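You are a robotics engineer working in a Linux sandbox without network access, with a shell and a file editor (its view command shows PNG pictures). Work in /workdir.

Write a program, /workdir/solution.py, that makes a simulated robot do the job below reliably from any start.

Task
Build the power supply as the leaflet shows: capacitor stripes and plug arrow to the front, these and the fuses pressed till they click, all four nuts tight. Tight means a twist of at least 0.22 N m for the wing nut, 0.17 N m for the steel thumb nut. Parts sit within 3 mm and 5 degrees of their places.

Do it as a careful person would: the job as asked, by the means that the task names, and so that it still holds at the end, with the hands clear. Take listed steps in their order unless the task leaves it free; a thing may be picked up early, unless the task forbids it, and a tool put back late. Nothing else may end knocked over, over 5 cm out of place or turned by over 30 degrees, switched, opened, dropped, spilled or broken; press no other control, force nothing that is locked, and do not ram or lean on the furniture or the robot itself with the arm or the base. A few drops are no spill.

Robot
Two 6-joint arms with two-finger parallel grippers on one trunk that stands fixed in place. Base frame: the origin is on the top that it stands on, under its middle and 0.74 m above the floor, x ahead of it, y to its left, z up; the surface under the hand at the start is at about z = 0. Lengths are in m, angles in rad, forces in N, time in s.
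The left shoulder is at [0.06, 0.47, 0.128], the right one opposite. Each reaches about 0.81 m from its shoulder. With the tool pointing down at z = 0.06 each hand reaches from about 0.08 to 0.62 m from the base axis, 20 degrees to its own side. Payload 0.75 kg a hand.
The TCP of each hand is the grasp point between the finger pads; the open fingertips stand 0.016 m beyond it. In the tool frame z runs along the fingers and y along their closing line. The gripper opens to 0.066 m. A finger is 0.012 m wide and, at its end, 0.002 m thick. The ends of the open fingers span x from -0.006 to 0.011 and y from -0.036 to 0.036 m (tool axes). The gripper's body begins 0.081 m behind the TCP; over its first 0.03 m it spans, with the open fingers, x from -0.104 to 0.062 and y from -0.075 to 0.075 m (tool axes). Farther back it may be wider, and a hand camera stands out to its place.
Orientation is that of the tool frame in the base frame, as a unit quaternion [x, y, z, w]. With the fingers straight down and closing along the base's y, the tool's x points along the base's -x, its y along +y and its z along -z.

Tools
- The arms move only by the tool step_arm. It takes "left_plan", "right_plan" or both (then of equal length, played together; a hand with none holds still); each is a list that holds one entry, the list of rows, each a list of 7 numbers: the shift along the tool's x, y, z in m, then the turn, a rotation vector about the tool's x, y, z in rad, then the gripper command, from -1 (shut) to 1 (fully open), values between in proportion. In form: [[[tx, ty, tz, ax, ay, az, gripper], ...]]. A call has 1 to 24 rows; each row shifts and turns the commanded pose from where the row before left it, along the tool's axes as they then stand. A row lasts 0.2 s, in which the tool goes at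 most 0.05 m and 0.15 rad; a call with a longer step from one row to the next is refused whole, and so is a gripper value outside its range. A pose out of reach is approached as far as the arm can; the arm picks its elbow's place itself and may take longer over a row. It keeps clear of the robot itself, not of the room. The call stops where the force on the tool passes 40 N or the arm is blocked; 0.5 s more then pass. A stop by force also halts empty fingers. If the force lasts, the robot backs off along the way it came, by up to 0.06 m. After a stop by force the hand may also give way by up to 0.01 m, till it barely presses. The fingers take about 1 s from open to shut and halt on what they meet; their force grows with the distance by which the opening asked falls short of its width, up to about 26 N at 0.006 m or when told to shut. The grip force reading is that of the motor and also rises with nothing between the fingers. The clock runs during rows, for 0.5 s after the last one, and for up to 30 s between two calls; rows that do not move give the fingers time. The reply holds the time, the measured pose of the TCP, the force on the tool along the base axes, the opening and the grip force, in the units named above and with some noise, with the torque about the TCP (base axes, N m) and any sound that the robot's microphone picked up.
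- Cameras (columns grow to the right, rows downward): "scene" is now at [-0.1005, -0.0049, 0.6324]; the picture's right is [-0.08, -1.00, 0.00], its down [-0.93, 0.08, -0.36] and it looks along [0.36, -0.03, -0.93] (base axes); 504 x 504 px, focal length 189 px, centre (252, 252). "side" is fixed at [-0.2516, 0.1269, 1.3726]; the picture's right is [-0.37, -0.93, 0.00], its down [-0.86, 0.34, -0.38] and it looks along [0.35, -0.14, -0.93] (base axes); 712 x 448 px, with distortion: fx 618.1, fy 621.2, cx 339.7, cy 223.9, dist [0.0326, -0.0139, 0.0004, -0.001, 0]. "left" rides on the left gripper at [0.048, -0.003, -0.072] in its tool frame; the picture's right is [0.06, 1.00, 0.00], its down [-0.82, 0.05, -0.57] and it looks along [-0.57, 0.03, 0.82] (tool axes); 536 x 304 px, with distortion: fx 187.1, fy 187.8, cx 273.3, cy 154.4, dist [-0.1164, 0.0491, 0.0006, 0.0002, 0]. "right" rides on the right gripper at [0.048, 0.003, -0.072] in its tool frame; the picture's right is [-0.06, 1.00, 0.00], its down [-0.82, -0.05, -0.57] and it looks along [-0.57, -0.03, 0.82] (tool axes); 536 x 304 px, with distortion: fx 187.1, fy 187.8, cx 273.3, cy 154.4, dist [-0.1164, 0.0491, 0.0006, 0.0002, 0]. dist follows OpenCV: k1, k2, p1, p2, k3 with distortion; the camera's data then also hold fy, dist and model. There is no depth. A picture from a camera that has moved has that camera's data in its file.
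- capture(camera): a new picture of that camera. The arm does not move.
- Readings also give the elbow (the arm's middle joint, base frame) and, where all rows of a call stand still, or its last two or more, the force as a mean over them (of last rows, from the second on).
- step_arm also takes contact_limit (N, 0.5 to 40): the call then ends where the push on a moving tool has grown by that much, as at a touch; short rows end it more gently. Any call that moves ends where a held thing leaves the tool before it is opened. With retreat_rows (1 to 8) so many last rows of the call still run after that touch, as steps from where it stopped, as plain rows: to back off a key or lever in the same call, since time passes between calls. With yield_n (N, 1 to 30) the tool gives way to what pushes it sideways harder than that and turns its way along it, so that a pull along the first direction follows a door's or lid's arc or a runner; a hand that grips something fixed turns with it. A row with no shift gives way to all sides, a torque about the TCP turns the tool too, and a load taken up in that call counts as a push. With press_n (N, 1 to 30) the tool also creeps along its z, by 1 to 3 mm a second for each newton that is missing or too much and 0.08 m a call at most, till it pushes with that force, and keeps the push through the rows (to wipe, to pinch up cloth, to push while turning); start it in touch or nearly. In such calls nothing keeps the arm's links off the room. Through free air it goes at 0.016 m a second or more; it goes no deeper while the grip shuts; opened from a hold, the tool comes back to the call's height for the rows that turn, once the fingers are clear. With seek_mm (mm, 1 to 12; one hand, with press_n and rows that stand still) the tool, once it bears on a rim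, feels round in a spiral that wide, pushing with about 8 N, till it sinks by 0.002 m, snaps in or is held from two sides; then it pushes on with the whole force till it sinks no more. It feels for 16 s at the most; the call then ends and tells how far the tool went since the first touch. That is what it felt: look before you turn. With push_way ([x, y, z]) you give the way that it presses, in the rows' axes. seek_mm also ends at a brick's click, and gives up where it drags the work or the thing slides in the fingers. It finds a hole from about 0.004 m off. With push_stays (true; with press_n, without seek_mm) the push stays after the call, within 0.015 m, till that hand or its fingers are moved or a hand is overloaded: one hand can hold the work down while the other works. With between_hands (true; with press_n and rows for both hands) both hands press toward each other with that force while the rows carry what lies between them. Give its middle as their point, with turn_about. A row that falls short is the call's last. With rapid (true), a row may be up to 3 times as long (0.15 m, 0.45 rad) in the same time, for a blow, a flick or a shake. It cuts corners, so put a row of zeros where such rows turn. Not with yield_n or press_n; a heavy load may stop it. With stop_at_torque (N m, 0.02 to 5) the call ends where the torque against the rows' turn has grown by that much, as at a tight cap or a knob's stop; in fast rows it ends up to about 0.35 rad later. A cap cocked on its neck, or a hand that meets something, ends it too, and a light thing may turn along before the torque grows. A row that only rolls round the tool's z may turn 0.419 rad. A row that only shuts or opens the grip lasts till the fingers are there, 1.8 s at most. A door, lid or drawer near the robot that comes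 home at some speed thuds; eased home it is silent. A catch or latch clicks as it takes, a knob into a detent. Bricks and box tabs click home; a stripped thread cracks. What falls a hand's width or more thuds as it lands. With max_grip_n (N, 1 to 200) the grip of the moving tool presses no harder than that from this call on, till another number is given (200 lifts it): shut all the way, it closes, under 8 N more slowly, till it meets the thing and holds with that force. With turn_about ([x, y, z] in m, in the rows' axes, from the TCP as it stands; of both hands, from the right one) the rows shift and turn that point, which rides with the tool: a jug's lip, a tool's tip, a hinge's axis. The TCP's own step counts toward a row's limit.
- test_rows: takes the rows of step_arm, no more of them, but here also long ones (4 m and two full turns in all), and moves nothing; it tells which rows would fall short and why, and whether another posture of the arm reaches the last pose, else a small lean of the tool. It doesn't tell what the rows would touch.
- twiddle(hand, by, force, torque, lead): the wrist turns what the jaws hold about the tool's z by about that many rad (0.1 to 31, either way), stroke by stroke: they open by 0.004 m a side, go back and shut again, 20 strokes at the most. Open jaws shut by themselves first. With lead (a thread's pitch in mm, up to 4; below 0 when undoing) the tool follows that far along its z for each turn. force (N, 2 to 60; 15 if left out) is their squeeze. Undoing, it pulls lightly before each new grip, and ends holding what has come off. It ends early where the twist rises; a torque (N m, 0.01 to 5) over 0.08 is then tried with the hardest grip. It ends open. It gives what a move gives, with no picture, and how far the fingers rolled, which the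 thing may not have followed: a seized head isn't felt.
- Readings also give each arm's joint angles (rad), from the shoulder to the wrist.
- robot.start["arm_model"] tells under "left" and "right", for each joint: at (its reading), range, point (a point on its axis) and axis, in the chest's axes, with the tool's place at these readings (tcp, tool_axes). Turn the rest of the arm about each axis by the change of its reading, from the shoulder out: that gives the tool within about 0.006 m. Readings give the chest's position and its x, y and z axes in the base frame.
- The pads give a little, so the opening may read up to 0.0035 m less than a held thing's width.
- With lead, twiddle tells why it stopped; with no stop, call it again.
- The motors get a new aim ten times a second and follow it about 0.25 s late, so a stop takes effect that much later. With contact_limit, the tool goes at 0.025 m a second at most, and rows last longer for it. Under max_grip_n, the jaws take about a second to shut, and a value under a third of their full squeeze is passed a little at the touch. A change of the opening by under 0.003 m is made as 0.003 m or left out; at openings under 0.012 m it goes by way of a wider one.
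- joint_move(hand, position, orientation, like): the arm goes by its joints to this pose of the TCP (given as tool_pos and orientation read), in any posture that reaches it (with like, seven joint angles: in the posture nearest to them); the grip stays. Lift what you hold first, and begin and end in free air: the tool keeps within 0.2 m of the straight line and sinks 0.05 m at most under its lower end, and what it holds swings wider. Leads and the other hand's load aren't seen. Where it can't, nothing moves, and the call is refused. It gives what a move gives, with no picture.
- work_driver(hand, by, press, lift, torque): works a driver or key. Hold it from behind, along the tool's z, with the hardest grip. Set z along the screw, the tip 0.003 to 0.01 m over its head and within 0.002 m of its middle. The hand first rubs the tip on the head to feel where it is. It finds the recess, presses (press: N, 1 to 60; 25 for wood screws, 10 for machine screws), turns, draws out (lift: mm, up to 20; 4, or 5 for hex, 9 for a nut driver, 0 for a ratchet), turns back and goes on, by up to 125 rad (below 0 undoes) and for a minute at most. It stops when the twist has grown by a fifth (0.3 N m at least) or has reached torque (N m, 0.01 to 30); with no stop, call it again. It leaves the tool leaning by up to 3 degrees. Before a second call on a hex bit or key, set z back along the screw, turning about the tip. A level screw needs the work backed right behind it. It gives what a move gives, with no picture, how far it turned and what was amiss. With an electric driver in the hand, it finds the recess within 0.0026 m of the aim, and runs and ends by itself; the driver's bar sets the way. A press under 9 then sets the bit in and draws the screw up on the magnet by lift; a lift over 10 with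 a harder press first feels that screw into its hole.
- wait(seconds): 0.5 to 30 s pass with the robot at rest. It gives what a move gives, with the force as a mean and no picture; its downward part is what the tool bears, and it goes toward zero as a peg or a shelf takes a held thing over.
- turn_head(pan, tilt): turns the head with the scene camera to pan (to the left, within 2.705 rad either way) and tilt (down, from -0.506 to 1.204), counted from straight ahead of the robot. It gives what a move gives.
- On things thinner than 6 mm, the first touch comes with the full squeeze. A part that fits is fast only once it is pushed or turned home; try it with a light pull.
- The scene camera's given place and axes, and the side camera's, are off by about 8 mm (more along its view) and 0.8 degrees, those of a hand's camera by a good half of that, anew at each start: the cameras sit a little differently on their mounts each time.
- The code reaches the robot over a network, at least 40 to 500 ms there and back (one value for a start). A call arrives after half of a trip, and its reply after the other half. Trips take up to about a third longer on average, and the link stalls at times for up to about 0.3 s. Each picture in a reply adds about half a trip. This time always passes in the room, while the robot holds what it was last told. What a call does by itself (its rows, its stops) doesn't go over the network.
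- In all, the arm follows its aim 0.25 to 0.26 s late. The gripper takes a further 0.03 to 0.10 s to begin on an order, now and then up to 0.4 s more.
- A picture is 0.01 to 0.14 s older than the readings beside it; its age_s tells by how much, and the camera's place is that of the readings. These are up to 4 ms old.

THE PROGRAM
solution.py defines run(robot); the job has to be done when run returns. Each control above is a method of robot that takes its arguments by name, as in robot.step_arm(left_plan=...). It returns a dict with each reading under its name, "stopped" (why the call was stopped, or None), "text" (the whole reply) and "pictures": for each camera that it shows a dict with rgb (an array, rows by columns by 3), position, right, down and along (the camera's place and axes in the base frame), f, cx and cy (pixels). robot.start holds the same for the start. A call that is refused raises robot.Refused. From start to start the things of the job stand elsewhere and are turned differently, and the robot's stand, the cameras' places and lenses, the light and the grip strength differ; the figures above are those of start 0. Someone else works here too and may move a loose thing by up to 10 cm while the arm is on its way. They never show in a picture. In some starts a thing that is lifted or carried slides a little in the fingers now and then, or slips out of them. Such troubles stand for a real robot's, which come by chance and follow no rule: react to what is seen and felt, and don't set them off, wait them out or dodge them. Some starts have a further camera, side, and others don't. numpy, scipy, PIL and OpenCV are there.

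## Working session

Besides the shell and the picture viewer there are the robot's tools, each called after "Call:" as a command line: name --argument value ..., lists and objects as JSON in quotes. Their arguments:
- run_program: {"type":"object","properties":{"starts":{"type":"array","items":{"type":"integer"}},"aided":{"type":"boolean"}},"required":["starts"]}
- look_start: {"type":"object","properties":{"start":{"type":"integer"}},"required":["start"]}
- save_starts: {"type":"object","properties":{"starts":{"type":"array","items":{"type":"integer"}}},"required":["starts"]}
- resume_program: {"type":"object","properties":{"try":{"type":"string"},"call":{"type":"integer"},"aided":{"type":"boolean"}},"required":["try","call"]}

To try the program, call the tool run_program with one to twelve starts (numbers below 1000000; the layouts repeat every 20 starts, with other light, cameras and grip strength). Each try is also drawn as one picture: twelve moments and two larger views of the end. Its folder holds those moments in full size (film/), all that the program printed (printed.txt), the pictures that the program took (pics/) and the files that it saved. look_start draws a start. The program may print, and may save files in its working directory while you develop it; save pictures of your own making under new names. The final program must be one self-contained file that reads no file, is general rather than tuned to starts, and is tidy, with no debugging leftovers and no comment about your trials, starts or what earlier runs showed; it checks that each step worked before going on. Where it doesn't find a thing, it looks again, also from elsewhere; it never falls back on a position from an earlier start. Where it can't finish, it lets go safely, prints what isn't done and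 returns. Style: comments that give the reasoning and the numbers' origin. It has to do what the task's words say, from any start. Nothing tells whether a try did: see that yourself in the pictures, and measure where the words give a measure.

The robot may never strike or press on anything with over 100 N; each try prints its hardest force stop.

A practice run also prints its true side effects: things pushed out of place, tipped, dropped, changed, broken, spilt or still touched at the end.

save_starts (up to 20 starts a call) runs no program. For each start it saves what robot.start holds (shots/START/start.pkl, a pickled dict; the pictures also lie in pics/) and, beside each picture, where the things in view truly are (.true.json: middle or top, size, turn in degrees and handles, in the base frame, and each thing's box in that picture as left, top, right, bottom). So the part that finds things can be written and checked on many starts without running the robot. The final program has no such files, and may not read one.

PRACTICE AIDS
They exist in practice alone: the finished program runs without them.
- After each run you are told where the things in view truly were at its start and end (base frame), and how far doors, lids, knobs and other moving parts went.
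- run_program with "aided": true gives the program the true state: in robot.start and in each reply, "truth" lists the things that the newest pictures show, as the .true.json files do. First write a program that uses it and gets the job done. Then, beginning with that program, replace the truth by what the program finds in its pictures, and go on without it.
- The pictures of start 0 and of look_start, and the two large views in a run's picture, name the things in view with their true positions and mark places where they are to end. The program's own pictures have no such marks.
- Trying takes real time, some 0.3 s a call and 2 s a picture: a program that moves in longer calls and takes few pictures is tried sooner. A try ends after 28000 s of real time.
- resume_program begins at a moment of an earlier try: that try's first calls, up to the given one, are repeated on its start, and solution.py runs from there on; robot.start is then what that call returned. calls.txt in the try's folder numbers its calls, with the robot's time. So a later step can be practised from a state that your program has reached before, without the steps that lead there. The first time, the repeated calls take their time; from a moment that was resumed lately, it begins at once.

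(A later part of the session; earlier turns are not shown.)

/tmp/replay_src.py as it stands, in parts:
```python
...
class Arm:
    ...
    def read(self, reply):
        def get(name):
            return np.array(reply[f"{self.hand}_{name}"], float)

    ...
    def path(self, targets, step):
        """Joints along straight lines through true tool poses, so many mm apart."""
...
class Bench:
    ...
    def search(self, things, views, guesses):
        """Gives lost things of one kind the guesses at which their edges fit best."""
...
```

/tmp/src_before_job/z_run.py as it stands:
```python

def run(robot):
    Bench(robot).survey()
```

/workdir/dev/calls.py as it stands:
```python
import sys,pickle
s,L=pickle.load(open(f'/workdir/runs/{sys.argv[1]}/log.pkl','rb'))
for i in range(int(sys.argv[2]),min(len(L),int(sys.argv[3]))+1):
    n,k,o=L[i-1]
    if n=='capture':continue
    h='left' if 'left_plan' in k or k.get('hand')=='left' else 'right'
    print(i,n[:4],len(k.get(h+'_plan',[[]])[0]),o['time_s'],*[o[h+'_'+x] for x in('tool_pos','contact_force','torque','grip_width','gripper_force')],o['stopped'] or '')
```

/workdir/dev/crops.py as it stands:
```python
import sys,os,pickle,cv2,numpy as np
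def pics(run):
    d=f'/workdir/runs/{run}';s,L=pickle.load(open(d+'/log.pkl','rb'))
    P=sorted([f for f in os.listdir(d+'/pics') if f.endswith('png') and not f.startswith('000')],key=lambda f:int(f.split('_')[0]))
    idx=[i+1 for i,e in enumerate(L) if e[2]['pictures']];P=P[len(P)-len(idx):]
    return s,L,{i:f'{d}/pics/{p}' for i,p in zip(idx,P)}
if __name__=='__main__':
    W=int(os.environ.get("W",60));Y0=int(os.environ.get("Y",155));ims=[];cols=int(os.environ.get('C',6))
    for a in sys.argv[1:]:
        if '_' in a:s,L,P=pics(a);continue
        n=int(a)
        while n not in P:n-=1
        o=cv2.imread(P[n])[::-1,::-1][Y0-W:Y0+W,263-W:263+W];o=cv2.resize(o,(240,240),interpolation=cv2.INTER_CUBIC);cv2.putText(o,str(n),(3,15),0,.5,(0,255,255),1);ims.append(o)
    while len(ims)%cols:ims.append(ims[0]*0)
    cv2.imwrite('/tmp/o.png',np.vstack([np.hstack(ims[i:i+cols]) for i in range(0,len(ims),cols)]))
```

View /tmp/o.png

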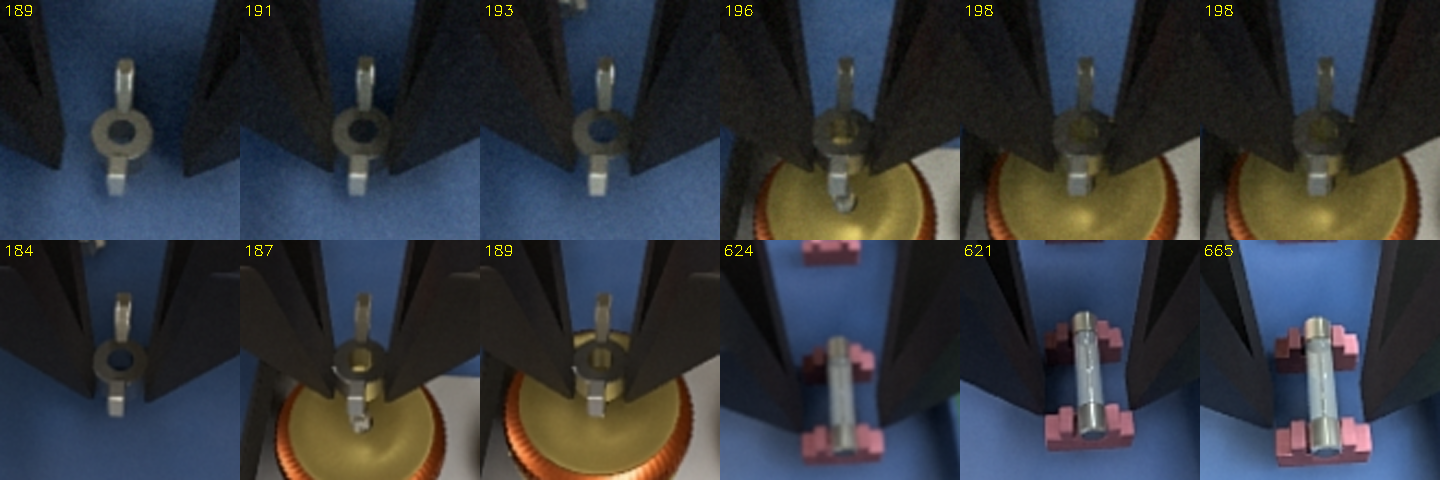

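```bash
cd /workdir && cat > dev/slides.py <<'E'
import glob,re,collections,sys,numpy as np
S=collections.defaultdict(list);T=[]
for f in sorted(sum((glob.glob(f'runs/{r}_*/said.txt') for r in sys.argv[1:]),[])):
    k=None;L=open(f).read().split('\n');stage=''
    for i,l in enumerate(L):
        m=re.search(r'===== (.*)',l)
        if m:k=m.group(1)
        m=re.search(r'\]   (taken|lifted|over|lower|bear|stroke|first stroke|left)',l)
        if m:stage=m.group(1)
        m=re.search(r'\[(\d+) .* height .*? ([-\d.]+) ([-\d.]+) ([-\d.]+)$',l)
        if m and 'stroke' not in stage and ' left ' not in L[i+1]:
            h,a,b=map(float,m.groups()[1:]);S[k].append(b)
            if abs(h)>1.2:print(f[5:-9],m.group(1),k,'after',stage,h,a,b)
        m=re.search(r'taken .*\] \[ *([-\d.]+)',l)
        if m and k=='fuse':T.append(float(m.group(1)))
for k in S:print(k,len(S[k]),np.percentile(S[k],[1,10,50]).round(2))
print(np.sort(T))
E
python3 dev/slides.py 015 016 018 019
```

```text
015_start10 272 wing nut after lifted -1.5 0.24 0.15
015_start10 647 fuse after lifted 1.5 0.27 0.18
015_start11 645 fuse after lifted -2.5 0.23 0.12
015_start12 162 clamp disc after lifted -1.5 0.47 0.24
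015_start15 606 fuse after taken 2.0 0.28 0.19
015_start15 640 fuse after lifted 1.5 0.23 0.16
015_start15 645 fuse after lower -1.5 0.3 0.2
015_start15 709 plug after lifted -3.0 0.53 0.25
015_start16 62 pad after lower -5.0 0.26 0.17
015_start16 439 board after lifted -3.5 0.54 0.22
015_start16 641 capacitor after bear 5.0 0.52 0.22
015_start6 611 fuse after lifted -1.5 0.25 0.13
015_start9 637 fuse after lifted 1.5 0.29 0.19
015_start9 680 capacitor after bear 5.0 0.35 0.25
016_start21 214 fuse after taken 1.5 0.31 0.22
018_start20 150 pad after taken -2.5 0.52 0.17
018_start20 153 pad after lifted 4.5 0.31 0.02
018_start20 275 transformer after lifted -4.5 0.47 0.11
018_start31 237 fuse after lifted 4.0 0.27 0.16
018_start31 242 fuse after lower -4.5 0.24 0.17
018_start33 164 board after taken -15.5 0.24 0.13
018_start33 228 fuse after lifted -1.5 0.22 0.16
018_start35 79 pad after lifted -4.0 0.39 0.1
019_start44 611 fuse after lifted 1.5 0.26 0.15
019_start46 196 wing nut after lifted -7.0 0.16 0.08
019_start47 634 fuse after lifted 1.5 0.23 0.16
019_start49 165 clamp disc after lifted -4.5 0.5 0.13
019_start49 184 clamp disc after lifted -4.0 0.44 0.17
019_start50 272 wing nut after lifted -6.0 0.26 0.2
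019_start50 274 wing nut after lifted 5.0 0.22 0.11
019_start51 577 fuse after lifted -1.5 0.24 0.17
pad 179 [0.15 0.42 0.48]
transformer 183 [0.33 0.41 0.47]
clamp disc 165 [0.21 0.4  0.47]
wing nut 145 [0.09 0.14 0.21]
spacer 525 [0.27 0.33 0.4 ]
board 144 [0.34 0.52 0.55]
thumb nut 152 [0.29 0.31 0.4 ]
fuse 234 [0.12 0.15 0.22]
capacitor 155 [0.38 0.52 0.56]
plug 84 [0.39 0.46 0.53]
[0.21 0.23 0.37 0.45 0.6  0.73 0.81 0.83 0.86 0.86 0.89 0.96 1.01 1.01
 1.06 1.09 1.12 1.12 1.13 1.14 1.15 1.15 1.19 1.19 1.2  1.25 1.25 1.26
 1.27 1.28 1.32 1.35 1.4  1.41 1.43 1.45 1.46 1.47 1.49 1.54 1.54 1.55
 1.55 1.55 1.56 1.59 1.6  1.6  1.62 1.63 1.67 1.68 1.75 1.77 1.78 1.79
 1.8  1.81 1.82 1.92 1.93 1.99 2.07 2.25 2.27 2.39 2.42 2.58 2.6  2.65
 2.68]
```

```bash
cd /workdir && grep -B8 -A12 "capacitor did not click" /tmp/said.txt | cut -c1-130; echo; grep -E "^\[(15[6-9]|16[0-9]) " runs/018_start33/said.txt | cut -c1-130; echo; grep -E "^\[(6[0-9]) " runs/015_start16/said.txt | cut -c1-130; echo;  grep -E "^\[(67[3-9]|68[0-9]) " runs/015_start9/said.txt | cut -c1-130; echo; grep -E "^\[(64[5-9]|65[0-9]) " runs/015_start11/said.txt | cut -c1-130
```

```text
[699 1186s]   over True [ 0.14 -0.09  8.49]
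[700 1188s]   lower 0 [ 0.14 -0.09  4.49] [0. 0. 0.] 
[701 1189s]   lower 0 [0.32 0.23 1.28] [0. 0. 8.] 
[702 1191s]   bear 10 [0.34 0.32 1.33] [0. 0. 8.]
[703 1192s]   bear 15 [-0.24 -0.76  1.37] [0. 0. 8.]
[704 1194s]   bear 20 [ -3.23  -6.27 -21.2 ] [0. 0. 0.]
[706 1195s]   height capacitor 0.0 0.5 0.5
[708 1199s]   left False 0.0 0.0 [-0.  -0.   1.1]
[718 1215s] MISHAP the capacitor did not click
[719 1218s] free hand 0.0
[720 1219s]   grip 0.0 [0. 0. 0.] 16.0 1.28
[722 1220s]   confirm False 0.0
[722 1220s]   approach 0 [ -0.04  -0.03 -35.45]
[724 1223s]   approach 1 [-0.03 -0.03  0.05]
[724 1223s]   confirm False 0.0
[725 1225s] MISHAP the fingers missed the capacitor
[726 1227s] free hand 0.0
[727 1229s]   grip 0.0 [0. 0. 0.] 16.0 1.28
[729 1231s]   confirm False 0.0
[729 1231s]   approach 0 [ -0.02  -0.02 -35.45]
[731 1234s]   approach 1 [-0.01 -0.02  0.04]

[156 226s] FIND board [ 274.18 -146.92   58.35] (array([ 252.75, -223.68,   14.03]), array([ 8.79,  0.14, -1.05]))
[156 226s]   grip 0.0 [0. 0. 0.] 15.98 2.27
[158 248s]   confirm True 0.5
[158 248s]   approach 0 [ -0.45  -0.33 -38.88]
[160 251s]   approach 1 [-0.35 -0.31 -0.1 ]
[160 251s]   confirm True 0.49
[162 252s]   taken 47.3 [ 1.3   0.   28.78] [ 1.35 -0.12 28.73]
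[164 255s]   height board -15.5 0.24 0.13
[164 255s]   lifted 47.3 [ 1.36 -0.12 44.23] [-0.26  0.15  0.46]
[167 260s] MISHAP dropped on purpose
[168 262s] free hand 0.0

[60 131s]   lower 0 [ 2.15  0.73 40.16] [ 0.  1. 13.] STALL
[62 132s]   height pad -5.0 0.26 0.17
[63 134s]   lower 1 [ 0.28 -0.1  36.72] [0. 2. 0.] 
[64 136s]   lower 1 [ 0.17 -0.42 32.62] [-1. -0.  1.] 
[65 137s]   lower 1 [ 0.38 -0.6  28.93] [ 0. -1.  2.] 
[66 138s]   lower 1 [ 0.17 -0.58 21.12] [-0. -1.  2.] 
[67 140s]   lower 1 [-0.27  0.69 12.77] [-1. -1.  2.] 
[68 141s]   lower 1 [-0.33  0.54  4.21] [-1.  0.  1.] 

[673 1121s]   lower 0 [-1.08 -1.05  3.42] [ 0. -1.  2.] 
[674 1123s]   lower 0 [-0.29 -0.25  1.26] [0. 0. 5.] 
[675 1124s]   bear 10 [-0.43 -0.41  1.08] [ 2.  4. 13.]
[676 1126s]   bear 15 [-0.52 -0.42  0.93] [-2. -4. 17.]
[677 1127s]   bear 20 [-0.1   0.   -1.04] [ 1.  1. 20.]
[678 1128s]   bear 25 [-0.67 -0.4  -6.9 ] [ 1.  3. 20.]
[680 1129s]   height capacitor 5.0 0.35 0.25
[682 1132s]   height capacitor 0.0 0.55 0.55
[682 1132s]   left True (np.float64(0.0), np.float32(0.5459023)) [ 0.27 -0.29  1.2 ]
[686 1140s]   bear 16 [-0.27 -0.64  0.8 ] [-0.  1. 19.]
[687 1141s]    >> heard: snap
[687 1141s]   bear 23 [-0.38 -0.1  -0.12] [ 1.  2. 26.]
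[689 1143s] ===== capacitor

[645 997s]   height fuse -2.5 0.23 0.12
[645 997s]   over (True, True) [ 0.95 -0.37  7.67]
[646 999s]   lower 0 [ 0.95 -0.91  2.76] [-0.  1.  1.] 
[648 1000s]   height fuse 0.0 0.21 0.21
[649 1002s]   lower 1 [ 1.13 -0.28  2.36] [-0. -0.  1.] 
[651 1003s]   height fuse 0.5 0.23 0.19
[652 1005s]   lower 2 [-0.69 -2.41  4.09] [-0. -2.  7.] 
[653 1007s]   lower 2 [0.07 0.06 1.54] [-1. -6.  2.] 
[654 1008s]   bear 7 [-0.06  0.43  0.45] [-1. -3.  9.]
[655 1009s]    >> heard: snap
[655 1009s]   bear 12 [-0.15 -0.28 -2.45] [ 2.  6. 12.]
[658 1012s]   height fuse -1.0 0.38 0.35
[658 1012s]   left True (np.float64(-1.0), np.float32(0.37585935)) [ 0.65 -0.13  0.31]
[658 1012s] ===== fuse
```

```bash
cd /workdir && python3 - <<'E'
import sys;sys.path.insert(0,'dev')
from crops import *
ims=[]
for r,ns in(('018_start33',(162,164)),('015_start16',(58,62)),('019_start42',(147,)),('019_start49',(165,))):
    s,L,P=pics(r)
    for n in ns:
        while n not in P:n-=1
        ims.append(cv2.imread(P[n])[::-1,::-1]);print(r,n,[(t['name'],t['centre'],t['tilt']) for t in L[n-1][2].get('truth',[]) if t['tilt']>1])
cv2.imwrite('/tmp/o.png',np.vstack([np.hstack(ims[i:i+2]) for i in(0,2,4)]))
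E
python3 dev/calls.py 018_start33 159 166 | cut -c1-120;  python3 dev/calls.py 019_start42 144 152 | cut -c1-120
```

```text
018_start33 162 [('regulator board', [0.257, -0.226, 0.03], 8)]
018_start33 164 [('regulator board', [0.257, -0.225, 0.04], 8)]
015_start16 58 []
015_start16 62 [('red rubber pad', [0.229, 0.058, 0.062], 12)]
019_start42 147 []
019_start49 165 []
159 step 10 251.0 [0.2575, -0.2217, 0.0431] [0.1, 0.3, 2.6] [-0.09, 0.07, 0.04] 0.0617 0.1 
161 step 2 252.5 [0.257, -0.2221, 0.0427] [0.8, -0.3, -0.7] [-0.07, -0.17, 0.03] 0.0473 28.8 
163 step 8 255.4 [0.2568, -0.2229, 0.0669] [-0.2, 0.0, -4.8] [0.13, -0.05, -0.02] 0.0473 28.9 
165 step 3 257.1 [0.2565, -0.2246, 0.1089] [-0.1, -0.8, -4.3] [0.08, -0.12, -0.01] 0.0473 28.8 
166 step 7 259.0 [0.2603, -0.0892, 0.1089] [-1.9, -3.2, -0.4] [0.07, -0.02, 0.0] 0.0512 0.1 
144 step 2 251.9 [0.3196, 0.3213, 0.0239] [1.1, -0.4, 0.8] [-0.07, -0.1, -0.06] 0.045 30.0 
146 step 8 254.7 [0.3201, 0.3214, 0.049] [0.6, 0.3, -3.2] [-0.05, -0.08, 0.02] 0.045 30.0 
148 step 3 257.2 [0.3201, 0.3211, 0.0883] [0.4, -0.7, -4.0] [-0.07, -0.09, 0.04] 0.045 30.2 
149 step 15 261.0 [0.2262, 0.0551, 0.086] [0.2, -0.3, 0.4] [0.11, 0.08, -0.02] 0.0428 30.0 
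150 step 6 263.0 [0.2264, 0.0553, 0.0862] [1.7, -2.0, -0.4] [0.1, 0.09, 0.0] 0.0428 30.1 
151 step 5 265.0 [0.227, 0.0555, 0.1009] [-0.1, -0.1, -2.1] [-0.11, -0.08, 0.03] 0.0428 29.7 
152 step 8 267.5 [0.2248, 0.1405, 0.0403] [0.8, -0.5, 1.7] [0.07, 0.01, -0.01] 0.0428 29.7 
```

View /tmp/o.png

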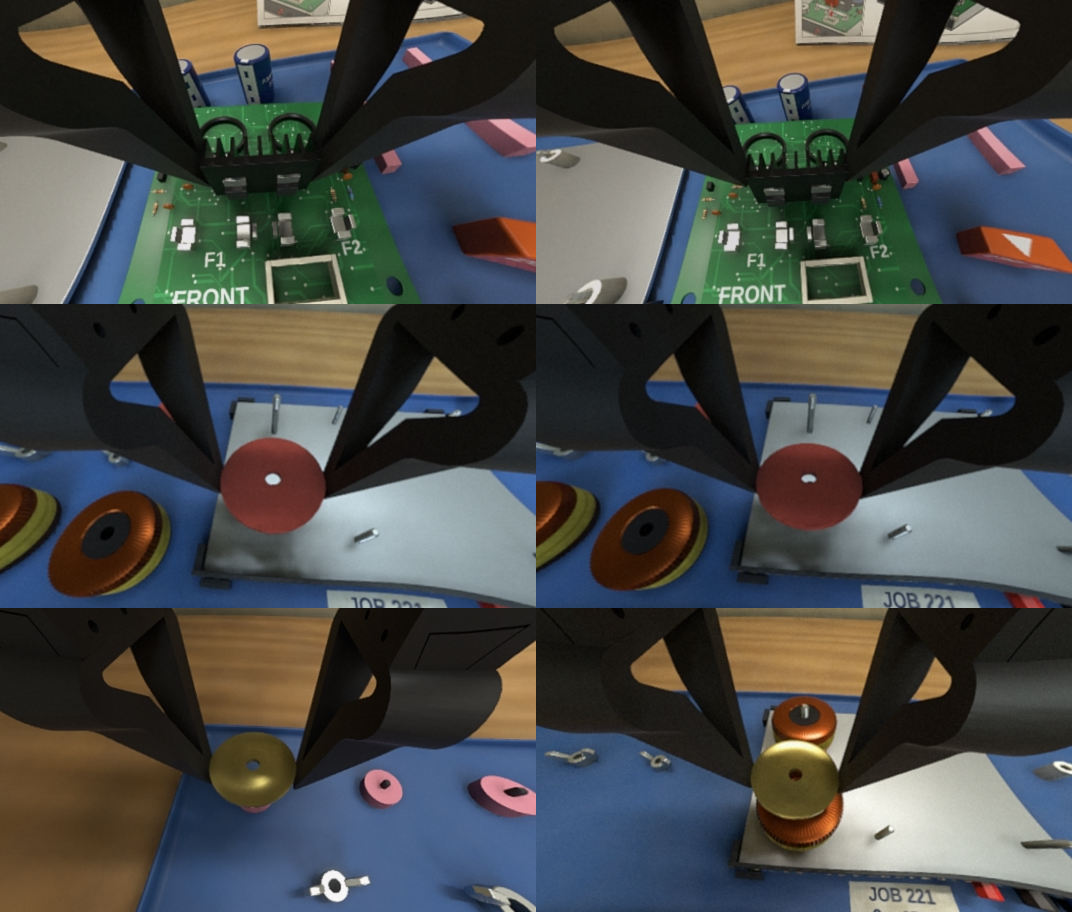

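```bash
cd /workdir && wc -l src/*.py && cat src/h_hands.py
```

```text
   84 src/a_base.py
   68 src/b_shape.py
  218 src/c_kinds.py
   88 src/d_view.py
  257 src/e_arm.py
  299 src/f_world.py
  152 src/g_bench.py
  313 src/h_hands.py
  301 src/i_job.py
   17 src/z_run.py
 1797 total


# ---------------------------------------------------------------------------------------------
# Taking and carrying.
# ---------------------------------------------------------------------------------------------
JUST_PLACED = spread(0.6, 0.5, 0.01, 0.03)
JOLT = spread(0.3, 0.0, 0.0, 0.002)  # the chassis has some play in its corner brackets
ON_TARGET = np.array([1.4, 2.2, 2.0])  # how far open fingers may be off, along the tool's axes


def hand_points(opening):
    """Points on the fingers, which widen and thicken toward their roots, and under the gripper's body."""
    points = [(x, y, -81) for x in (-100, -50, 0, 60) for y in (-75, 0, 75)]
    for rise in (0, 4, 8, 14, 20, 28, 36, 44, 52, 70):
        for x in np.linspace(-2.5 - 0.38 * rise, 7 + 0.25 * rise, 4):
            for y in np.linspace(0, 2.5 + 0.47 * rise, 3) + opening / 2:
                points += [(x, y, TIP - rise), (x, -y, TIP - rise)]
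    return np.array(points)


def spins(period):
    """The turns about z that leave a thing of this period as it was."""
    return np.arange(0, 2 * np.pi - 0.01, period or np.pi / 12)


def pinch(frame, angle, tips, ahead=1.5):
    """The upright tool over a frame's origin, with the fingertips at that height in the frame.

    The pads' middle lies about 1.5 mm along the tool's x; by default that comes over the origin.
    """
    return pose(frame[:3, 3], turn(Z * angle)) @ pose((ahead, 0, tips + TIP), DOWN)


class Grip:
    """A way to take a thing: how deep, how far round its axis, and how far leaning about the pads' middle."""

    def __init__(self, kind, tips, spin, lean):
        self.kind, self.tips, self.spin, self.lean = kind, tips, spin, lean
        self.opening = min(kind.width + 14, 66)

    def on(self, frame):
        """The tool's pose on a thing with this pose."""
        ahead = 0.7 if self.kind in (WING_NUT, THUMB_NUT) else 1.5  # a nut has to turn about the wrist's axis
        return spun(frame, self.spin) @ pose((self.tips + 4.5) * Z, turn(self.lean)) @ pinch(pose(), 0, -4.5, ahead)

    def alike(self, frame):
        """Of the poses in which the thing looks the same as in this one, the one that is square to the tool."""
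        return frame if self.kind.period > np.pi else spun(frame, self.spin) @ pose(axes=turn(self.lean * X))


class Hands(Bench):
    """Finds, takes, carries and lets go. One arm works at a time, while the other keeps to its end of the tray."""

    def __init__(self, robot):
        super().__init__(robot)
        self.view, self.seen = None, {}  # its newest picture, and which things this shows where expected
        self.held = None
        self.span = 0.0  # the opening with which the held thing was taken
        self.stands = []  # (kind, pose) of all that was taken from a holder, which stays behind

    def use_arm_at(self, point):
        arm = self.arms[int(carry(inverse(self.chassis.pose), point)[1] < 0)]
        if arm is not self.arm:
            self.park()
            self.arm = arm

    def park(self):
        self.travel(self.parking[self.arm], 66)

    def look(self):
        self.view = self.arm.look()
        self.seen = self.world.observe(self.view)
        TRACE('look', self, self.view, self.seen)

    def height_seen(self, thing, heights):
        """By which of these heights a thing has to be raised to fit the newest picture, and how well it then does."""
        frame = thing.where(self.view.joints)
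        scores = self.world.matches(self.view, thing, [raised(frame, height) for height in heights])
        best = np.argmax(scores - 0.03 * np.minimum(abs(heights), 2))  # in doubt it has stayed
        TRACE('say', '  height', thing.kind.name, heights[best], scores[best], scores[np.argmin(abs(heights))])
        return heights[best], scores[best]

    def find(self, thing):
        """Looks for a lost thing from several sides: round its last place first, then all over the tray."""
        ends = [self.parking[arm][:3, 3] for arm in sorted(self.arms, key=lambda arm: arm is not self.arm)]
        middle = self.chassis.pose[:3, 3]
        spots = [middle + share * (end - middle) for end in ends for share in (0.6, 1.0)]
        square = np.array([[1, 1], [1, -1], [-1, -1], [-1, 1]])
        for spot in spots if thing.last_place is None else [thing.last_place, *spots]:
            self.use_arm_at(spot)
            self.rise(110)
            self.arm.set_opening(66, wait=False)
            centre = np.array([np.clip(spot[0], middle[0] - 30, middle[0] + 30), spot[1], 0])
            views = [view for x, y, yaw in ((0, 50, -0.9), (-50, 0, 0), (50, 0, 0), (0, -50, 0.9))
                     for view in self.view_from(self.arm, centre + (x, y, 0), 110, yaw)]
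            for view in views:
                self.world.observe(view)
            if views:
                where = views, thing.kind, spot[:2] + 120 * square
                self.search([thing], views, [*self.upright_guesses(*where), *self.tumbled_guesses(*where)])
            TRACE('say', 'FIND', thing.kind.name, spot, thing.pose is not None and (thing.pose[:3, 3], turn_of(thing.pose[:3, :3]) * 57.3))
            if thing.pose is not None:
                return
        raise Failed(f"the {thing.kind.name} was not found")

    def merit(self, tool, opening, without):
        """How good a pose is for the hand: first room for the fingers, then a wrist near its usual roll."""
        try:
            elbow, roll = self.arm.posture(tool)[[2, 5]]
            self.arm.posture(raised(tool, 50))
        except Failed:
            return -np.inf
        if elbow > 2.6:  # from 2.65 on, the robot holds the hand back from its own shoulder
            return -np.inf
        points = carry(tool, hand_points(opening))
        room = min(self.world.clearance(points, without), 8) - max(FLOOR - 1.5 - points[:, 2].min(), 0)
        return room - abs(heading(tool @ pose(axes=DOWN))) - 20 * max(abs(roll) - 2.6, 0)

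    def go(self, *targets, step):
        if not self.arm.move(*targets, step=step):
            raise Failed(f"the hand was stopped on its way ({self.arm.reply['stopped']})")

    def rise(self, height):
        tool = self.arm.tool()
        if tool[2, 3] < height - 2:
            self.go(raised(tool, height - tool[2, 3]), step=15)

    def travel(self, target, opening=None):
        """Up, across and down, with hand and load over all that stands between."""
        start, held = self.arm.tool(), [self.held] if self.held else []
        points = np.vstack([hand_points(66), *(carry(t.pose, t.kind.edges[:, :3] * (1, 1, 0)) for t in held)])
        line = np.linspace(start[:3, 3], target[:3, 3], 2 + int(length(target[:2, 3] - start[:2, 3]) / 10))
        # The tallest loose part may have been moved since it was seen, so the way is never lower than that.
        height = FLOOR + CAPACITOR.top + 12 + points[:, 2].max()
        while height < 150 and min(self.world.clearance(points @ end[:3, :3].T + (x, y, height), held)
                                   for x, y, _ in line for end in (start, target)) < 12:
            height += 8
        self.rise(height)
        if opening:
            self.arm.set_opening(opening, wait=False)
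        # The corner is given twice, so that the trailing arm doesn't cut it.
        self.go(*[raised(target, height - target[2, 3])] * (2 if target[2, 3] < height - 1 else 0), target, step=25)

    def approach(self, target):
        """Brings the open fingers down to the pose that a function gives from the newest pictures.

        The joints stick too much for small corrections, so a miss is mended by coming down anew.
        """
        arm, bias = self.arm, np.zeros(3)
        for attempt in range(6):
            miss = (inverse(target()) @ arm.tool())[:3, 3]
            TRACE('say', '  approach', attempt, miss)
            if (abs(miss) < ON_TARGET * (1 + 0.15 * attempt * (attempt > 2))).all():
                return
            if attempt:
                bias -= np.clip(target()[:3, :3] @ miss / 2, -1, 1)
            goal = pose(bias) @ target()
            self.go(*[backed(goal, 8)] * (2 if miss[2] > -8 else 0), goal, step=4.5)
            self.look()
        raise Failed("the fingers did not get into place")

    def shut(self, kind):
        """Tells whether the fingers then span the kind's width, less what the pads give."""
        self.arm.set_opening(0)
        self.arm.relax()
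        self.span = self.arm.opening
        return abs(self.span - (kind.width - 1.3)) < 2.4

    def write_off(self, thing, reason):
        """Notes that a loose thing has to be looked for anew, and rather somewhere else."""
        if not thing.mounted:
            self.decoys.append(thing.pose[:3, 3])
            thing.lose()
        raise Failed(reason)

    def confirm(self, thing):
        """Makes sure by the newest picture that a loose thing is where it is thought to be.

        In dim light a part that is there may score 0.2, so less is asked where a search has found it again.
        """
        score = self.world.matches(self.view, thing, [thing.pose])[0]
        TRACE('say', '  confirm', self.seen[thing], score)
        if not (self.seen[thing] or thing.mounted or score > 0.25 - 0.12 * self.misses(thing.pose)):
            self.write_off(thing, f"the {thing.kind.name} is no longer where it was")

    def best_grip(self, thing, goal):
        """The grip that leaves most room for the hand, at the thing's goal too. It leans only where it has to."""
        kind = thing.kind
        on_holder = thing.last_place is None and thing.pose[2, 3] > FLOOR + kind.rests[0] - 2
        tips = kind.tips if on_holder else max(kind.tips, -kind.rests[-1] - 1)  # they just touch what it lies on

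        def merit(grip):
            there = [self.merit(grip.on(spun(goal, spin)), kind.width + 6, [thing])
                     for spin in spins(kind.period)] if kind.period else [0]
            return max(there) + self.merit(grip.on(thing.pose), grip.opening, [thing])

        # The pads stay flat on the thing in a lean about their closing line, or about a fuse's own axis.
        ways = (X, Y) if kind is FUSE else (Y,)
        for leans in [[0 * Z], *([size * way, -size * way] for way in ways for size in (0.1, 0.2, 0.3))]:
            grips = [Grip(kind, tips, spin, lean) for spin in spins(kind.period and np.pi) for lean in leans]
            grip = max(grips, key=merit)
            if merit(grip) > -np.inf:
                TRACE('say', '  grip', grip.spin, grip.lean, merit(grip), self.arm.posture(grip.on(thing.pose))[2])
                return grip
        self.write_off(thing, f"the {kind.name} is out of reach")

    def pick(self, thing, goal):
        self.use_arm_at(thing.pose[:3, 3])
        arm, kind, world = self.arm, thing.kind, self.world
        grip = self.best_grip(thing, goal)
        self.travel(backed(grip.on(thing.pose), kind.top - grip.tips + 20), grip.opening)
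        self.look()
        self.confirm(thing)
        self.approach(lambda: grip.on(thing.pose))
        self.confirm(thing)
        if not self.shut(kind):
            self.write_off(thing, f"the fingers missed the {kind.name}")
        if kind is SPACER or len(kind.rests) > 1:
            self.stands.append((kind, thing.pose))

        # The fingers centre what they take, and square it if it has flat sides; a picture tells the rest.
        held = inverse(arm.tool()) @ grip.alike(thing.pose)
        held[1, 3] = 0
        squared = kind in (BOARD, PLUG, FUSE)
        if squared:
            held = spun(held, wrapped(heading(held), np.pi))
        tilt = max(0.005, *np.sqrt(np.diag(world.cov)[thing.slot][3:5]))
        world.put(thing, held, np.array([0.5, 0.2, 0.1, tilt, tilt, 0.01 if squared else 0.07]), arm)
        self.held, thing.mounted = thing, False
        self.look()
        world.measure(self.view, thing)
        TRACE('say', '  taken', self.span, held[:3, 3], thing.pose[:3, 3])
        arm.push = -3.0 if kind is TRANSFORMER else 0.0  # its weight
        self.go(raised(arm.tool(), 25), step=4)
        self.check_hold()
        world.doubt(thing, spread(0.1, 0.2, 0.004, 0.005))
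        world.measure(self.view, thing)
        TRACE('say', '  lifted', arm.opening, thing.pose[:3, 3], turn_of(held[:3, :3].T @ thing.pose[:3, :3]) * 57.3)

    def check_grip(self):
        if abs(self.arm.opening - self.span) > 1.8:
            raise Failed(f"the {self.held.kind.name} slipped")

    def check_hold(self):
        """Makes sure that the thing is still held, and sees how far it has slid along the fingers."""
        thing = self.held
        self.check_grip()
        self.look()
        depth = TIP - thing.pose[2, 3] + thing.kind.top - 1.5  # after that it would be out of the fingers
        rise, score = self.height_seen(thing, np.arange(5, -max(depth, 1), -0.5))
        if score > 0.15 and abs(rise) > 0.7:
            thing.pose = raised(thing.pose, -rise)

    def let_go(self, frame):
        """Opens by little, since neighbours are near, and backs off upward."""
        arm, thing = self.arm, self.held
        self.world.put(thing, frame, JUST_PLACED)
        self.held, arm.push = None, 0.0
        arm.set_opening(arm.opening + 8.5)
        self.go(raised(arm.tool(), frame[2, 3] + thing.kind.top + 16 + TIP - arm.tool()[2, 3]), step=6)

    def step_down(self, target, height, end, stride):
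        """One step toward a pose, from so high over it to 2.5 mm under the end. False if something is in the way.

        The arm yields 1 mm to some 1.3 to 3 N, so a short step only touches what it meets.
        """
        start, goal = self.arm.tool()[2, 3], max(height - stride, end - 2.5)
        self.arm.move(raised(target, goal), step=stride / 2.4)
        return start - self.arm.tool()[2, 3] > 0.4 * (height - goal) or not self.arm.touches()

    def touch_down(self, target):
        """Down toward a pose till something is met, or to just under it."""
        for _ in range(12):
            height = self.arm.tool()[2, 3] - target[2, 3]
            if height < -1.5 or not self.step_down(target, height, -1.5, 4):
                return

    def free_spot(self):
        """Where the held thing can be laid down: the board on its stand, all else on bare floor near by."""
        thing, here = self.held, self.held.where()
        if thing.kind is BOARD:
            return next(frame for kind, frame in self.stands if kind is BOARD)
        outline = self.tray.astype(np.float32)

        def merit(spot):
            room = min(cv2.pointPolygonTest(outline, tuple(spot), True) - 10,
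                       length(spot - self.arm.points[1, :2]) - 190,  # nearer the shoulder, the elbow is at its end
                       self.world.clearance(np.array([[*spot, FLOOR + 10]]), [thing]),
                       *(length(spot - frame[:2, 3]) - kind.radius for kind, frame in self.stands))
            return min(room - thing.kind.radius, 14) - length(spot - here[:2, 3]) / 50

        side = np.sign(self.parking[self.arm][1, 3] - self.chassis.pose[1, 3])
        spots = carry(self.chassis.pose, [(x, side * y, 0) for x in range(-96, 97, 8) for y in range(140, 380, 8)])
        return pose((*max(spots[:, :2], key=merit), FLOOR + thing.kind.rests[-1]))

    def free_hand(self):
        """After a mishap: lays down what the fingers still hold, and takes them out of the way."""
        arm, thing = self.arm, self.held
        arm.relax(rest=5)  # fingers that have lost their thing take a second to meet
        TRACE('say', 'free hand', arm.opening)
        if thing and arm.opening > 1.2:
            target = self.free_spot() @ inverse(thing.pose)
            self.go(raised(arm.tool(), 15), step=4)
            self.travel(raised(target, 25))
            self.touch_down(target)
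            self.let_go(thing.where())
        else:
            arm.set_opening(arm.opening + 10)
        if thing:
            self.held = None
            thing.lose()
        self.rise(110)
```

```bash
cd /workdir && cat src/i_job.py src/z_run.py
```

```text
# ---------------------------------------------------------------------------------------------
# The job.
# ---------------------------------------------------------------------------------------------
class Seat:
    """A part's place on the chassis or the board. Its entry is the height over it at which the two first meet."""

    def __init__(self, kind, base, place, entry, angle=0.0):
        self.kind, self.base, self.place, self.entry = kind, base, pose(place, turn(Z * angle)), entry


def leaflet():
    """All seats, in the leaflet's order. The heights are the thicknesses of the parts below, added up."""
    studs = [(x, y + BOARD_PLACE[1], top) for (x, y), top in zip(CORNERS, STUD_TOPS)]
    on_board = BOARD_PLACE[2] + BOARD_TOP
    return [
        *(Seat(kind, CHASSIS, (x, y, z), BOLT_TOP - z)
          for kind, z in ((PAD, 0), (TRANSFORMER, 3), (DISC, 30.6), (WING_NUT, 33.7)) for x, y in BOLTS),
        *(Seat(SPACER, CHASSIS, (x, y, 0), top) for x, y, top in studs),
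        Seat(BOARD, CHASSIS, BOARD_PLACE, max(STUD_TOPS) - BOARD_PLACE[2]),
        *(Seat(THUMB_NUT, CHASSIS, (x, y, on_board), top - on_board) for x, y, top in studs[:2]),
        *(Seat(FUSE, BOARD, (x, y, 9), 6, np.pi / 2) for x, y in FUSE_CLIPS),
        *(Seat(CAPACITOR, BOARD, (x, y, BOARD_TOP), 4.5) for x, y in CAPACITOR_RINGS),
        Seat(PLUG, BOARD, (*PLUG_SOCKET, BOARD_TOP), 7)]


TIGHT = {WING_NUT: 0.22, THUMB_NUT: 0.17}  # N m, from the task
# The turn after which a nut offers the same grip again (two wings, ten flats), and the opening
# with which the fingers pass round it.
REGRIP = {WING_NUT: (np.pi, 44), THUMB_NUT: (np.pi / 5, 33)}
STROKE = (-2.85, 1.6)  # rad; the wrist's range is 3.05 either way, and the rest is kept for tightening
RUN_DOWN = 38.0  # rad; either nut takes six turns from the thread's start to its seat
SNUG = 0.12  # N m; three times what the wrist's friction reads
# How high a push fit stands over its seat before the click, and from where down it is surely in its guide.
PUSH_FITS = {FUSE: (3.0, 4.8), CAPACITOR: (1.1, 3.2), PLUG: (1.5, 5.9)}


class Job(Hands):
    """Mounts the parts one by one."""

    def __init__(self, robot):
        super().__init__(robot)
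        self.seats = leaflet()  # those still empty; the first is being worked on
        self.spin = 0.0  # which of its like ways round the held part is to go in

    def build(self):
        self.survey()
        while self.seats:
            self.mount(next(t for t in self.world.things if t.kind is self.seats[0].kind and not t.mounted))
            self.seats.pop(0)

    def mount(self, thing):
        """Takes a part to its seat and makes it fast; after a mishap, begins again from where the part then is."""
        fit = self.start_nut if thing.kind in TIGHT else self.press_in if thing.kind in PUSH_FITS else self.slip_on
        TRACE('say', '=====', thing.kind.name)
        for _ in range(6):
            if thing.pose is None:
                self.find(thing)
            try:
                self.pick(thing, self.seat())
                fit(thing)
                break
            except Failed as mishap:
                print(f"Trying again: {mishap}")
                TRACE('say', 'MISHAP', mishap)
                self.recover()
        else:
            raise Failed(f"the {thing.kind.name} could not be fitted")
        if thing.kind in TIGHT:
            self.screw_down(thing)

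    def recover(self):
        try:
            self.free_hand()
        except Failed:  # the thing may slip out while it is being laid down
            self.free_hand()

    # Bringing a part to its seat

    def base(self):
        return next(thing for thing in self.world.things if thing.kind is self.seats[0].base)

    def seat(self):
        return self.base().pose @ self.seats[0].place

    def target(self, height=0.0):
        """The tool's pose with the held part so high over its seat."""
        return raised(spun(self.seat(), self.spin), height) @ inverse(self.held.pose)

    def offset(self):
        """Where the held part is, counted from its seat."""
        return self.held.where()[:3, 3] - self.seat()[:3, 3]

    def bring(self, thing):
        """Carries the held part to just over its entry."""
        arm, entry = self.arm, self.seats[0].entry

        def merit(spin):
            tool = spun(self.seat(), spin) @ inverse(thing.pose)
            if thing.kind in TIGHT:  # wound back, for a long first stroke
                return -abs(arm.clockwise * wrapped(arm.solve(tool, arm.joints)[5]) - STROKE[0] - 0.1)
            return self.merit(tool, thing.kind.width + 6, [thing, self.base()])

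        self.spin = max(spins(0 if thing.kind in TIGHT else thing.kind.period), key=merit)
        self.travel(self.target(entry + 20))
        self.check_hold()
        if self.seen[self.base()] is False and thing.kind is not BOARD:  # the board hides what is under it
            self.world.jolt(12 * JOLT)  # something may have pushed the chassis
            self.look()
            TRACE('say', '  BASE NOT SEEN', self.seen[self.base()])
        self.go(self.target(entry + 4), step=3)
        self.check_hold()
        TRACE('say', '  over', self.seen[self.base()], self.offset())

    def lower(self, end, enough, within=np.inf):
        """Lowers the held part to so high over its seat; a stall under the second height counts as well.

        The joints stop with half a mm of scatter, which is about the play. So a part that stalls,
        or ends farther aside than it may, is lifted and comes down again: first against its
        miss, then also on a spiral round the aim, in case that is off.
        """
        entry, bias = self.seats[0].entry, np.zeros(3)
        for attempt in range(14):
            aside = 0.45 * np.sqrt(max(attempt - 2, 0)) * turn(Z * 2.4 * attempt) @ X
            for _ in range(20):
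                height = self.offset()[2]
                # Past the threads' starts and steps, in the top 11 mm, the strides are longer.
                sank = self.step_down(pose(bias + aside) @ self.target(), height, end, 4 if height > entry - 11 else 8)
                TRACE('say', '  lower', attempt, self.offset(), self.arm.force.round(), '' if sank else 'STALL')
                self.check_grip()
                if not sank or self.offset()[2] < end + 1:
                    break
            miss = self.offset() - aside
            if miss[2] < enough and abs(miss[:2]).max() < within + 0.1 * attempt:
                return
            bias[:2] -= np.clip(miss[:2] / 2, -0.6, 0.6)
            self.lift(5)
        raise Failed(f"the {self.held.kind.name} did not go down to its seat")

    def lift(self, height):
        self.arm.move(self.target(min(self.offset()[2], self.seats[0].entry + 1) + height), step=2.5)
        self.world.jolt(JOLT / 2)
        self.check_hold()

    def leave(self, thing, height=0.0):
        """Lets go of the part at its seat, and looks that it has neither jammed nor come up with the fingers."""
        self.let_go(raised(spun(self.seat(), self.spin), height))
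        thing.mounted = True
        self.world.jolt(JOLT)
        self.look()
        frames = [raised(thing.pose, rise) for rise in np.arange(-2, self.seats[0].entry + 3)]
        scores = self.world.matches(self.view, thing, frames)
        TRACE('say', '  left', self.seen.get(thing), scores[:5].max(), scores[5:].max(), (inverse(self.seat()) @ thing.pose)[:3, 3])
        if scores[5:].max() > scores[:5].max() + 0.2:  # by chance, a wrong height leads by 0.1 at the most
            thing.pose = frames[scores.argmax()]
            raise Failed(f"the {thing.kind.name} did not stay down")

    def slip_on(self, thing):
        """Threads a part on its bolt or studs. The thin ones slide down the last mm, where the fingertips end."""
        self.bring(thing)
        under = TIP - thing.pose[2, 3]
        end = under + 1.5 if under > -1.5 else 0
        self.lower(end, end + 2.5)
        self.leave(thing)

    # Push fits

    def bear(self, target, forces):
        """Pushes down toward a pose, harder each time, till it clicks or the hand slides past the pose."""
        arm = self.arm
        for force in forces:
            if arm.clicked or arm.tool()[2, 3] < target[2, 3] - 2:
                break
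            arm.push = force
            arm.move(raised(target, arm.tool()[2, 3] - target[2, 3] - 1), rest=2)
            TRACE('say', '  bear', arm.push, (arm.tool() - target)[:3, 3], arm.force.round())
        arm.relax()

    def press_in(self, thing):
        """Pushes a part home in the fingers and, if it slides in these before it clicks, with their tips."""
        arm, kind = self.arm, thing.kind
        proud, guided = PUSH_FITS[kind]
        self.bring(thing)
        arm.clicked = False
        for _ in range(3):
            # The clips' end stops leave a fuse little play, and it tilts in the fingers rather than stall.
            self.lower(proud, guided, 0.6 if kind is FUSE else np.inf)
            self.bear(self.target(), (7, 12) if kind is FUSE else (10, 15, 20, 25))  # a fuse slides at 12 N
            if arm.clicked or kind is FUSE:
                break
            self.check_hold()
            if self.offset()[2] < proud + 2:
                break
            self.lift(6)
        else:
            raise Failed(f"the {kind.name} did not go into its socket")
        self.leave(thing, 0 if arm.clicked else proud)
        if not arm.clicked:
            arm.set_opening(0)
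            top = pinch(self.seat(), heading(arm.tool()) + np.pi, kind.top + 0.5, 2.0)
            for forces in ((16, 23, 30), (22, 29, 35)):  # the task's push fits take 25 N at the most
                self.go(raised(top, proud + 3), step=4)
                self.touch_down(top)
                self.bear(top, forces)
                self.go(raised(top, 15), step=5)
                if arm.clicked:
                    self.world.put(thing, spun(self.seat(), self.spin), JUST_PLACED)
                    return
            self.world.doubt(thing, JUST_FOUND)
            raise Failed(f"the {kind.name} did not click")

    # Nuts

    def start_nut(self, nut):
        """Sets a nut on its thread and gives it a first stroke under a light push."""
        arm = self.arm
        self.bring(nut)
        for _ in range(4):
            self.lower(3.5, 7.6)  # a nut rests 4.5 to 6 mm over its seat, or a little more on its chamfer
            arm.move(self.target(self.offset()[2] - 2))
            start = arm.wound()
            free = arm.roll(STROKE[1] - start, stop_at_torque=SNUG)
            TRACE('say', '  first stroke', free, self.offset(), arm.torque[2], arm.opening, arm.force.round())
            self.check_grip()
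            if free and self.offset()[2] < 6.3:  # lower than it could lie on the bolt's end
                self.world.put(nut, raised(self.seat(), self.offset()[2]), JUST_PLACED)
                self.held, nut.mounted = None, True
                return
            arm.roll(start - arm.wound())
            self.lift(6)
        raise Failed(f"the {nut.kind.name} did not catch its thread")

    def regrip(self, nut, limit, ahead):
        """Lets go of the nut, rolls back toward that limit and takes it again, squarely and low."""
        arm = self.arm
        period, opening = REGRIP[nut.kind]
        back = max((arm.wound() - limit) // period, 0) * period
        for _ in range(4):
            arm.set_opening(opening)
            arm.roll(-back)
            self.world.jolt(JOLT / 2)
            angle = heading(arm.tool()) + np.pi
            self.approach(lambda: pinch(self.seat(), angle, 3.5, ahead))
            if self.shut(nut.kind):
                return
            TRACE('say', '  MISGRIP', self.span)
            back = 0.8 * np.sign(arm.wound() + 1.5)  # it met the wings
        raise Failed(f"the fingers found no hold on the {nut.kind.name}")

    def is_down(self, nut):
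        """Whether a picture shows the nut in the fingers on its seat."""
        nut.pose = pose(self.seat()[:3, 3], turn(Z * heading(self.arm.tool())))
        self.look()
        return self.height_seen(nut, np.arange(-1, 7, 0.5))[0] < 2.5

    def screw_down(self, nut):
        """Runs a nut down stroke by stroke, and tightens it."""
        arm, turned, idle = self.arm, STROKE[1] - STROKE[0], [0.04]
        # The twist aimed at is well over the one asked for; it is lowered only if the grip can't bear it.
        margins = [1.45, 1.3, 1.2, 1.12]
        arm.relax()
        for _ in range(24):
            self.regrip(nut, STROKE[0], 1.0)
            start = arm.wound()
            free = arm.roll(STROKE[1] - start, stop_at_torque=SNUG)
            turned += arm.wound() - start
            TRACE('say', '  stroke', turned, free, carry(inverse(arm.tool()), self.seat()[:3, 3]), arm.torque[2], self.span, arm.opening, arm.force.round())
            if free:
                idle.append(arm.torque[2])
            elif self.is_down(nut) or turned > 0.85 * RUN_DOWN:
                self.regrip(nut, 0.0, 2.2)  # nearer the pads' edge, the twist would squeeze the nut out
                if self.tighten(np.clip(np.median(idle), 0.03, 0.1) + margins.pop(0) * TIGHT[nut.kind]):
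                    arm.set_opening(REGRIP[nut.kind][1])
                    self.go(raised(arm.tool(), 30), step=6)
                    self.world.jolt(2 * JOLT)
                    self.look()
                    return
                if not margins:
                    break
        raise Failed(f"the {nut.kind.name} did not come tight")

    def tighten(self, twist):
        """Turns on in small steps till the wrist reads this twist. False if the grip gives way first.

        The seat takes up some 0.05 N m per step. A wing nut's hub slips at about 0.15 N m, and
        half a rad later the fingers bear on the wings.
        """
        arm = self.arm
        for _ in range(17):
            arm.roll(0.08, rest=1)
            readings = [arm.torque[2]]
            while len(readings) < 3 and np.mean(readings) > twist - 0.02:  # one reading is off by 0.025 N m
                arm.send([], rest=1)
                readings.append(arm.torque[2])
            TRACE('say', '  tighten', twist, np.array(readings), arm.opening, carry(inverse(arm.tool()), self.seat()[:3, 3]))
            if abs(arm.opening - self.span) > 1.6:
                break
            if np.mean(readings) > twist:
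                return True
        return False


def run(robot):
    job = Job(robot)
    try:
        job.build()
        job.park()
        print("The power supply is built.")
    except (Failed, robot.Refused) as reason:
        print(f"Stopped: {reason}. Not done: {', '.join(seat.kind.name for seat in job.seats) or 'parking the hands'}.")
        TRACE('say', 'STOPPED', traceback.format_exc())
        if job.chassis.pose is not None:
            try:
                job.recover()
                job.park()
            except (Failed, robot.Refused) as further:
                print(f"The hand stays where it is: {further}.")
```

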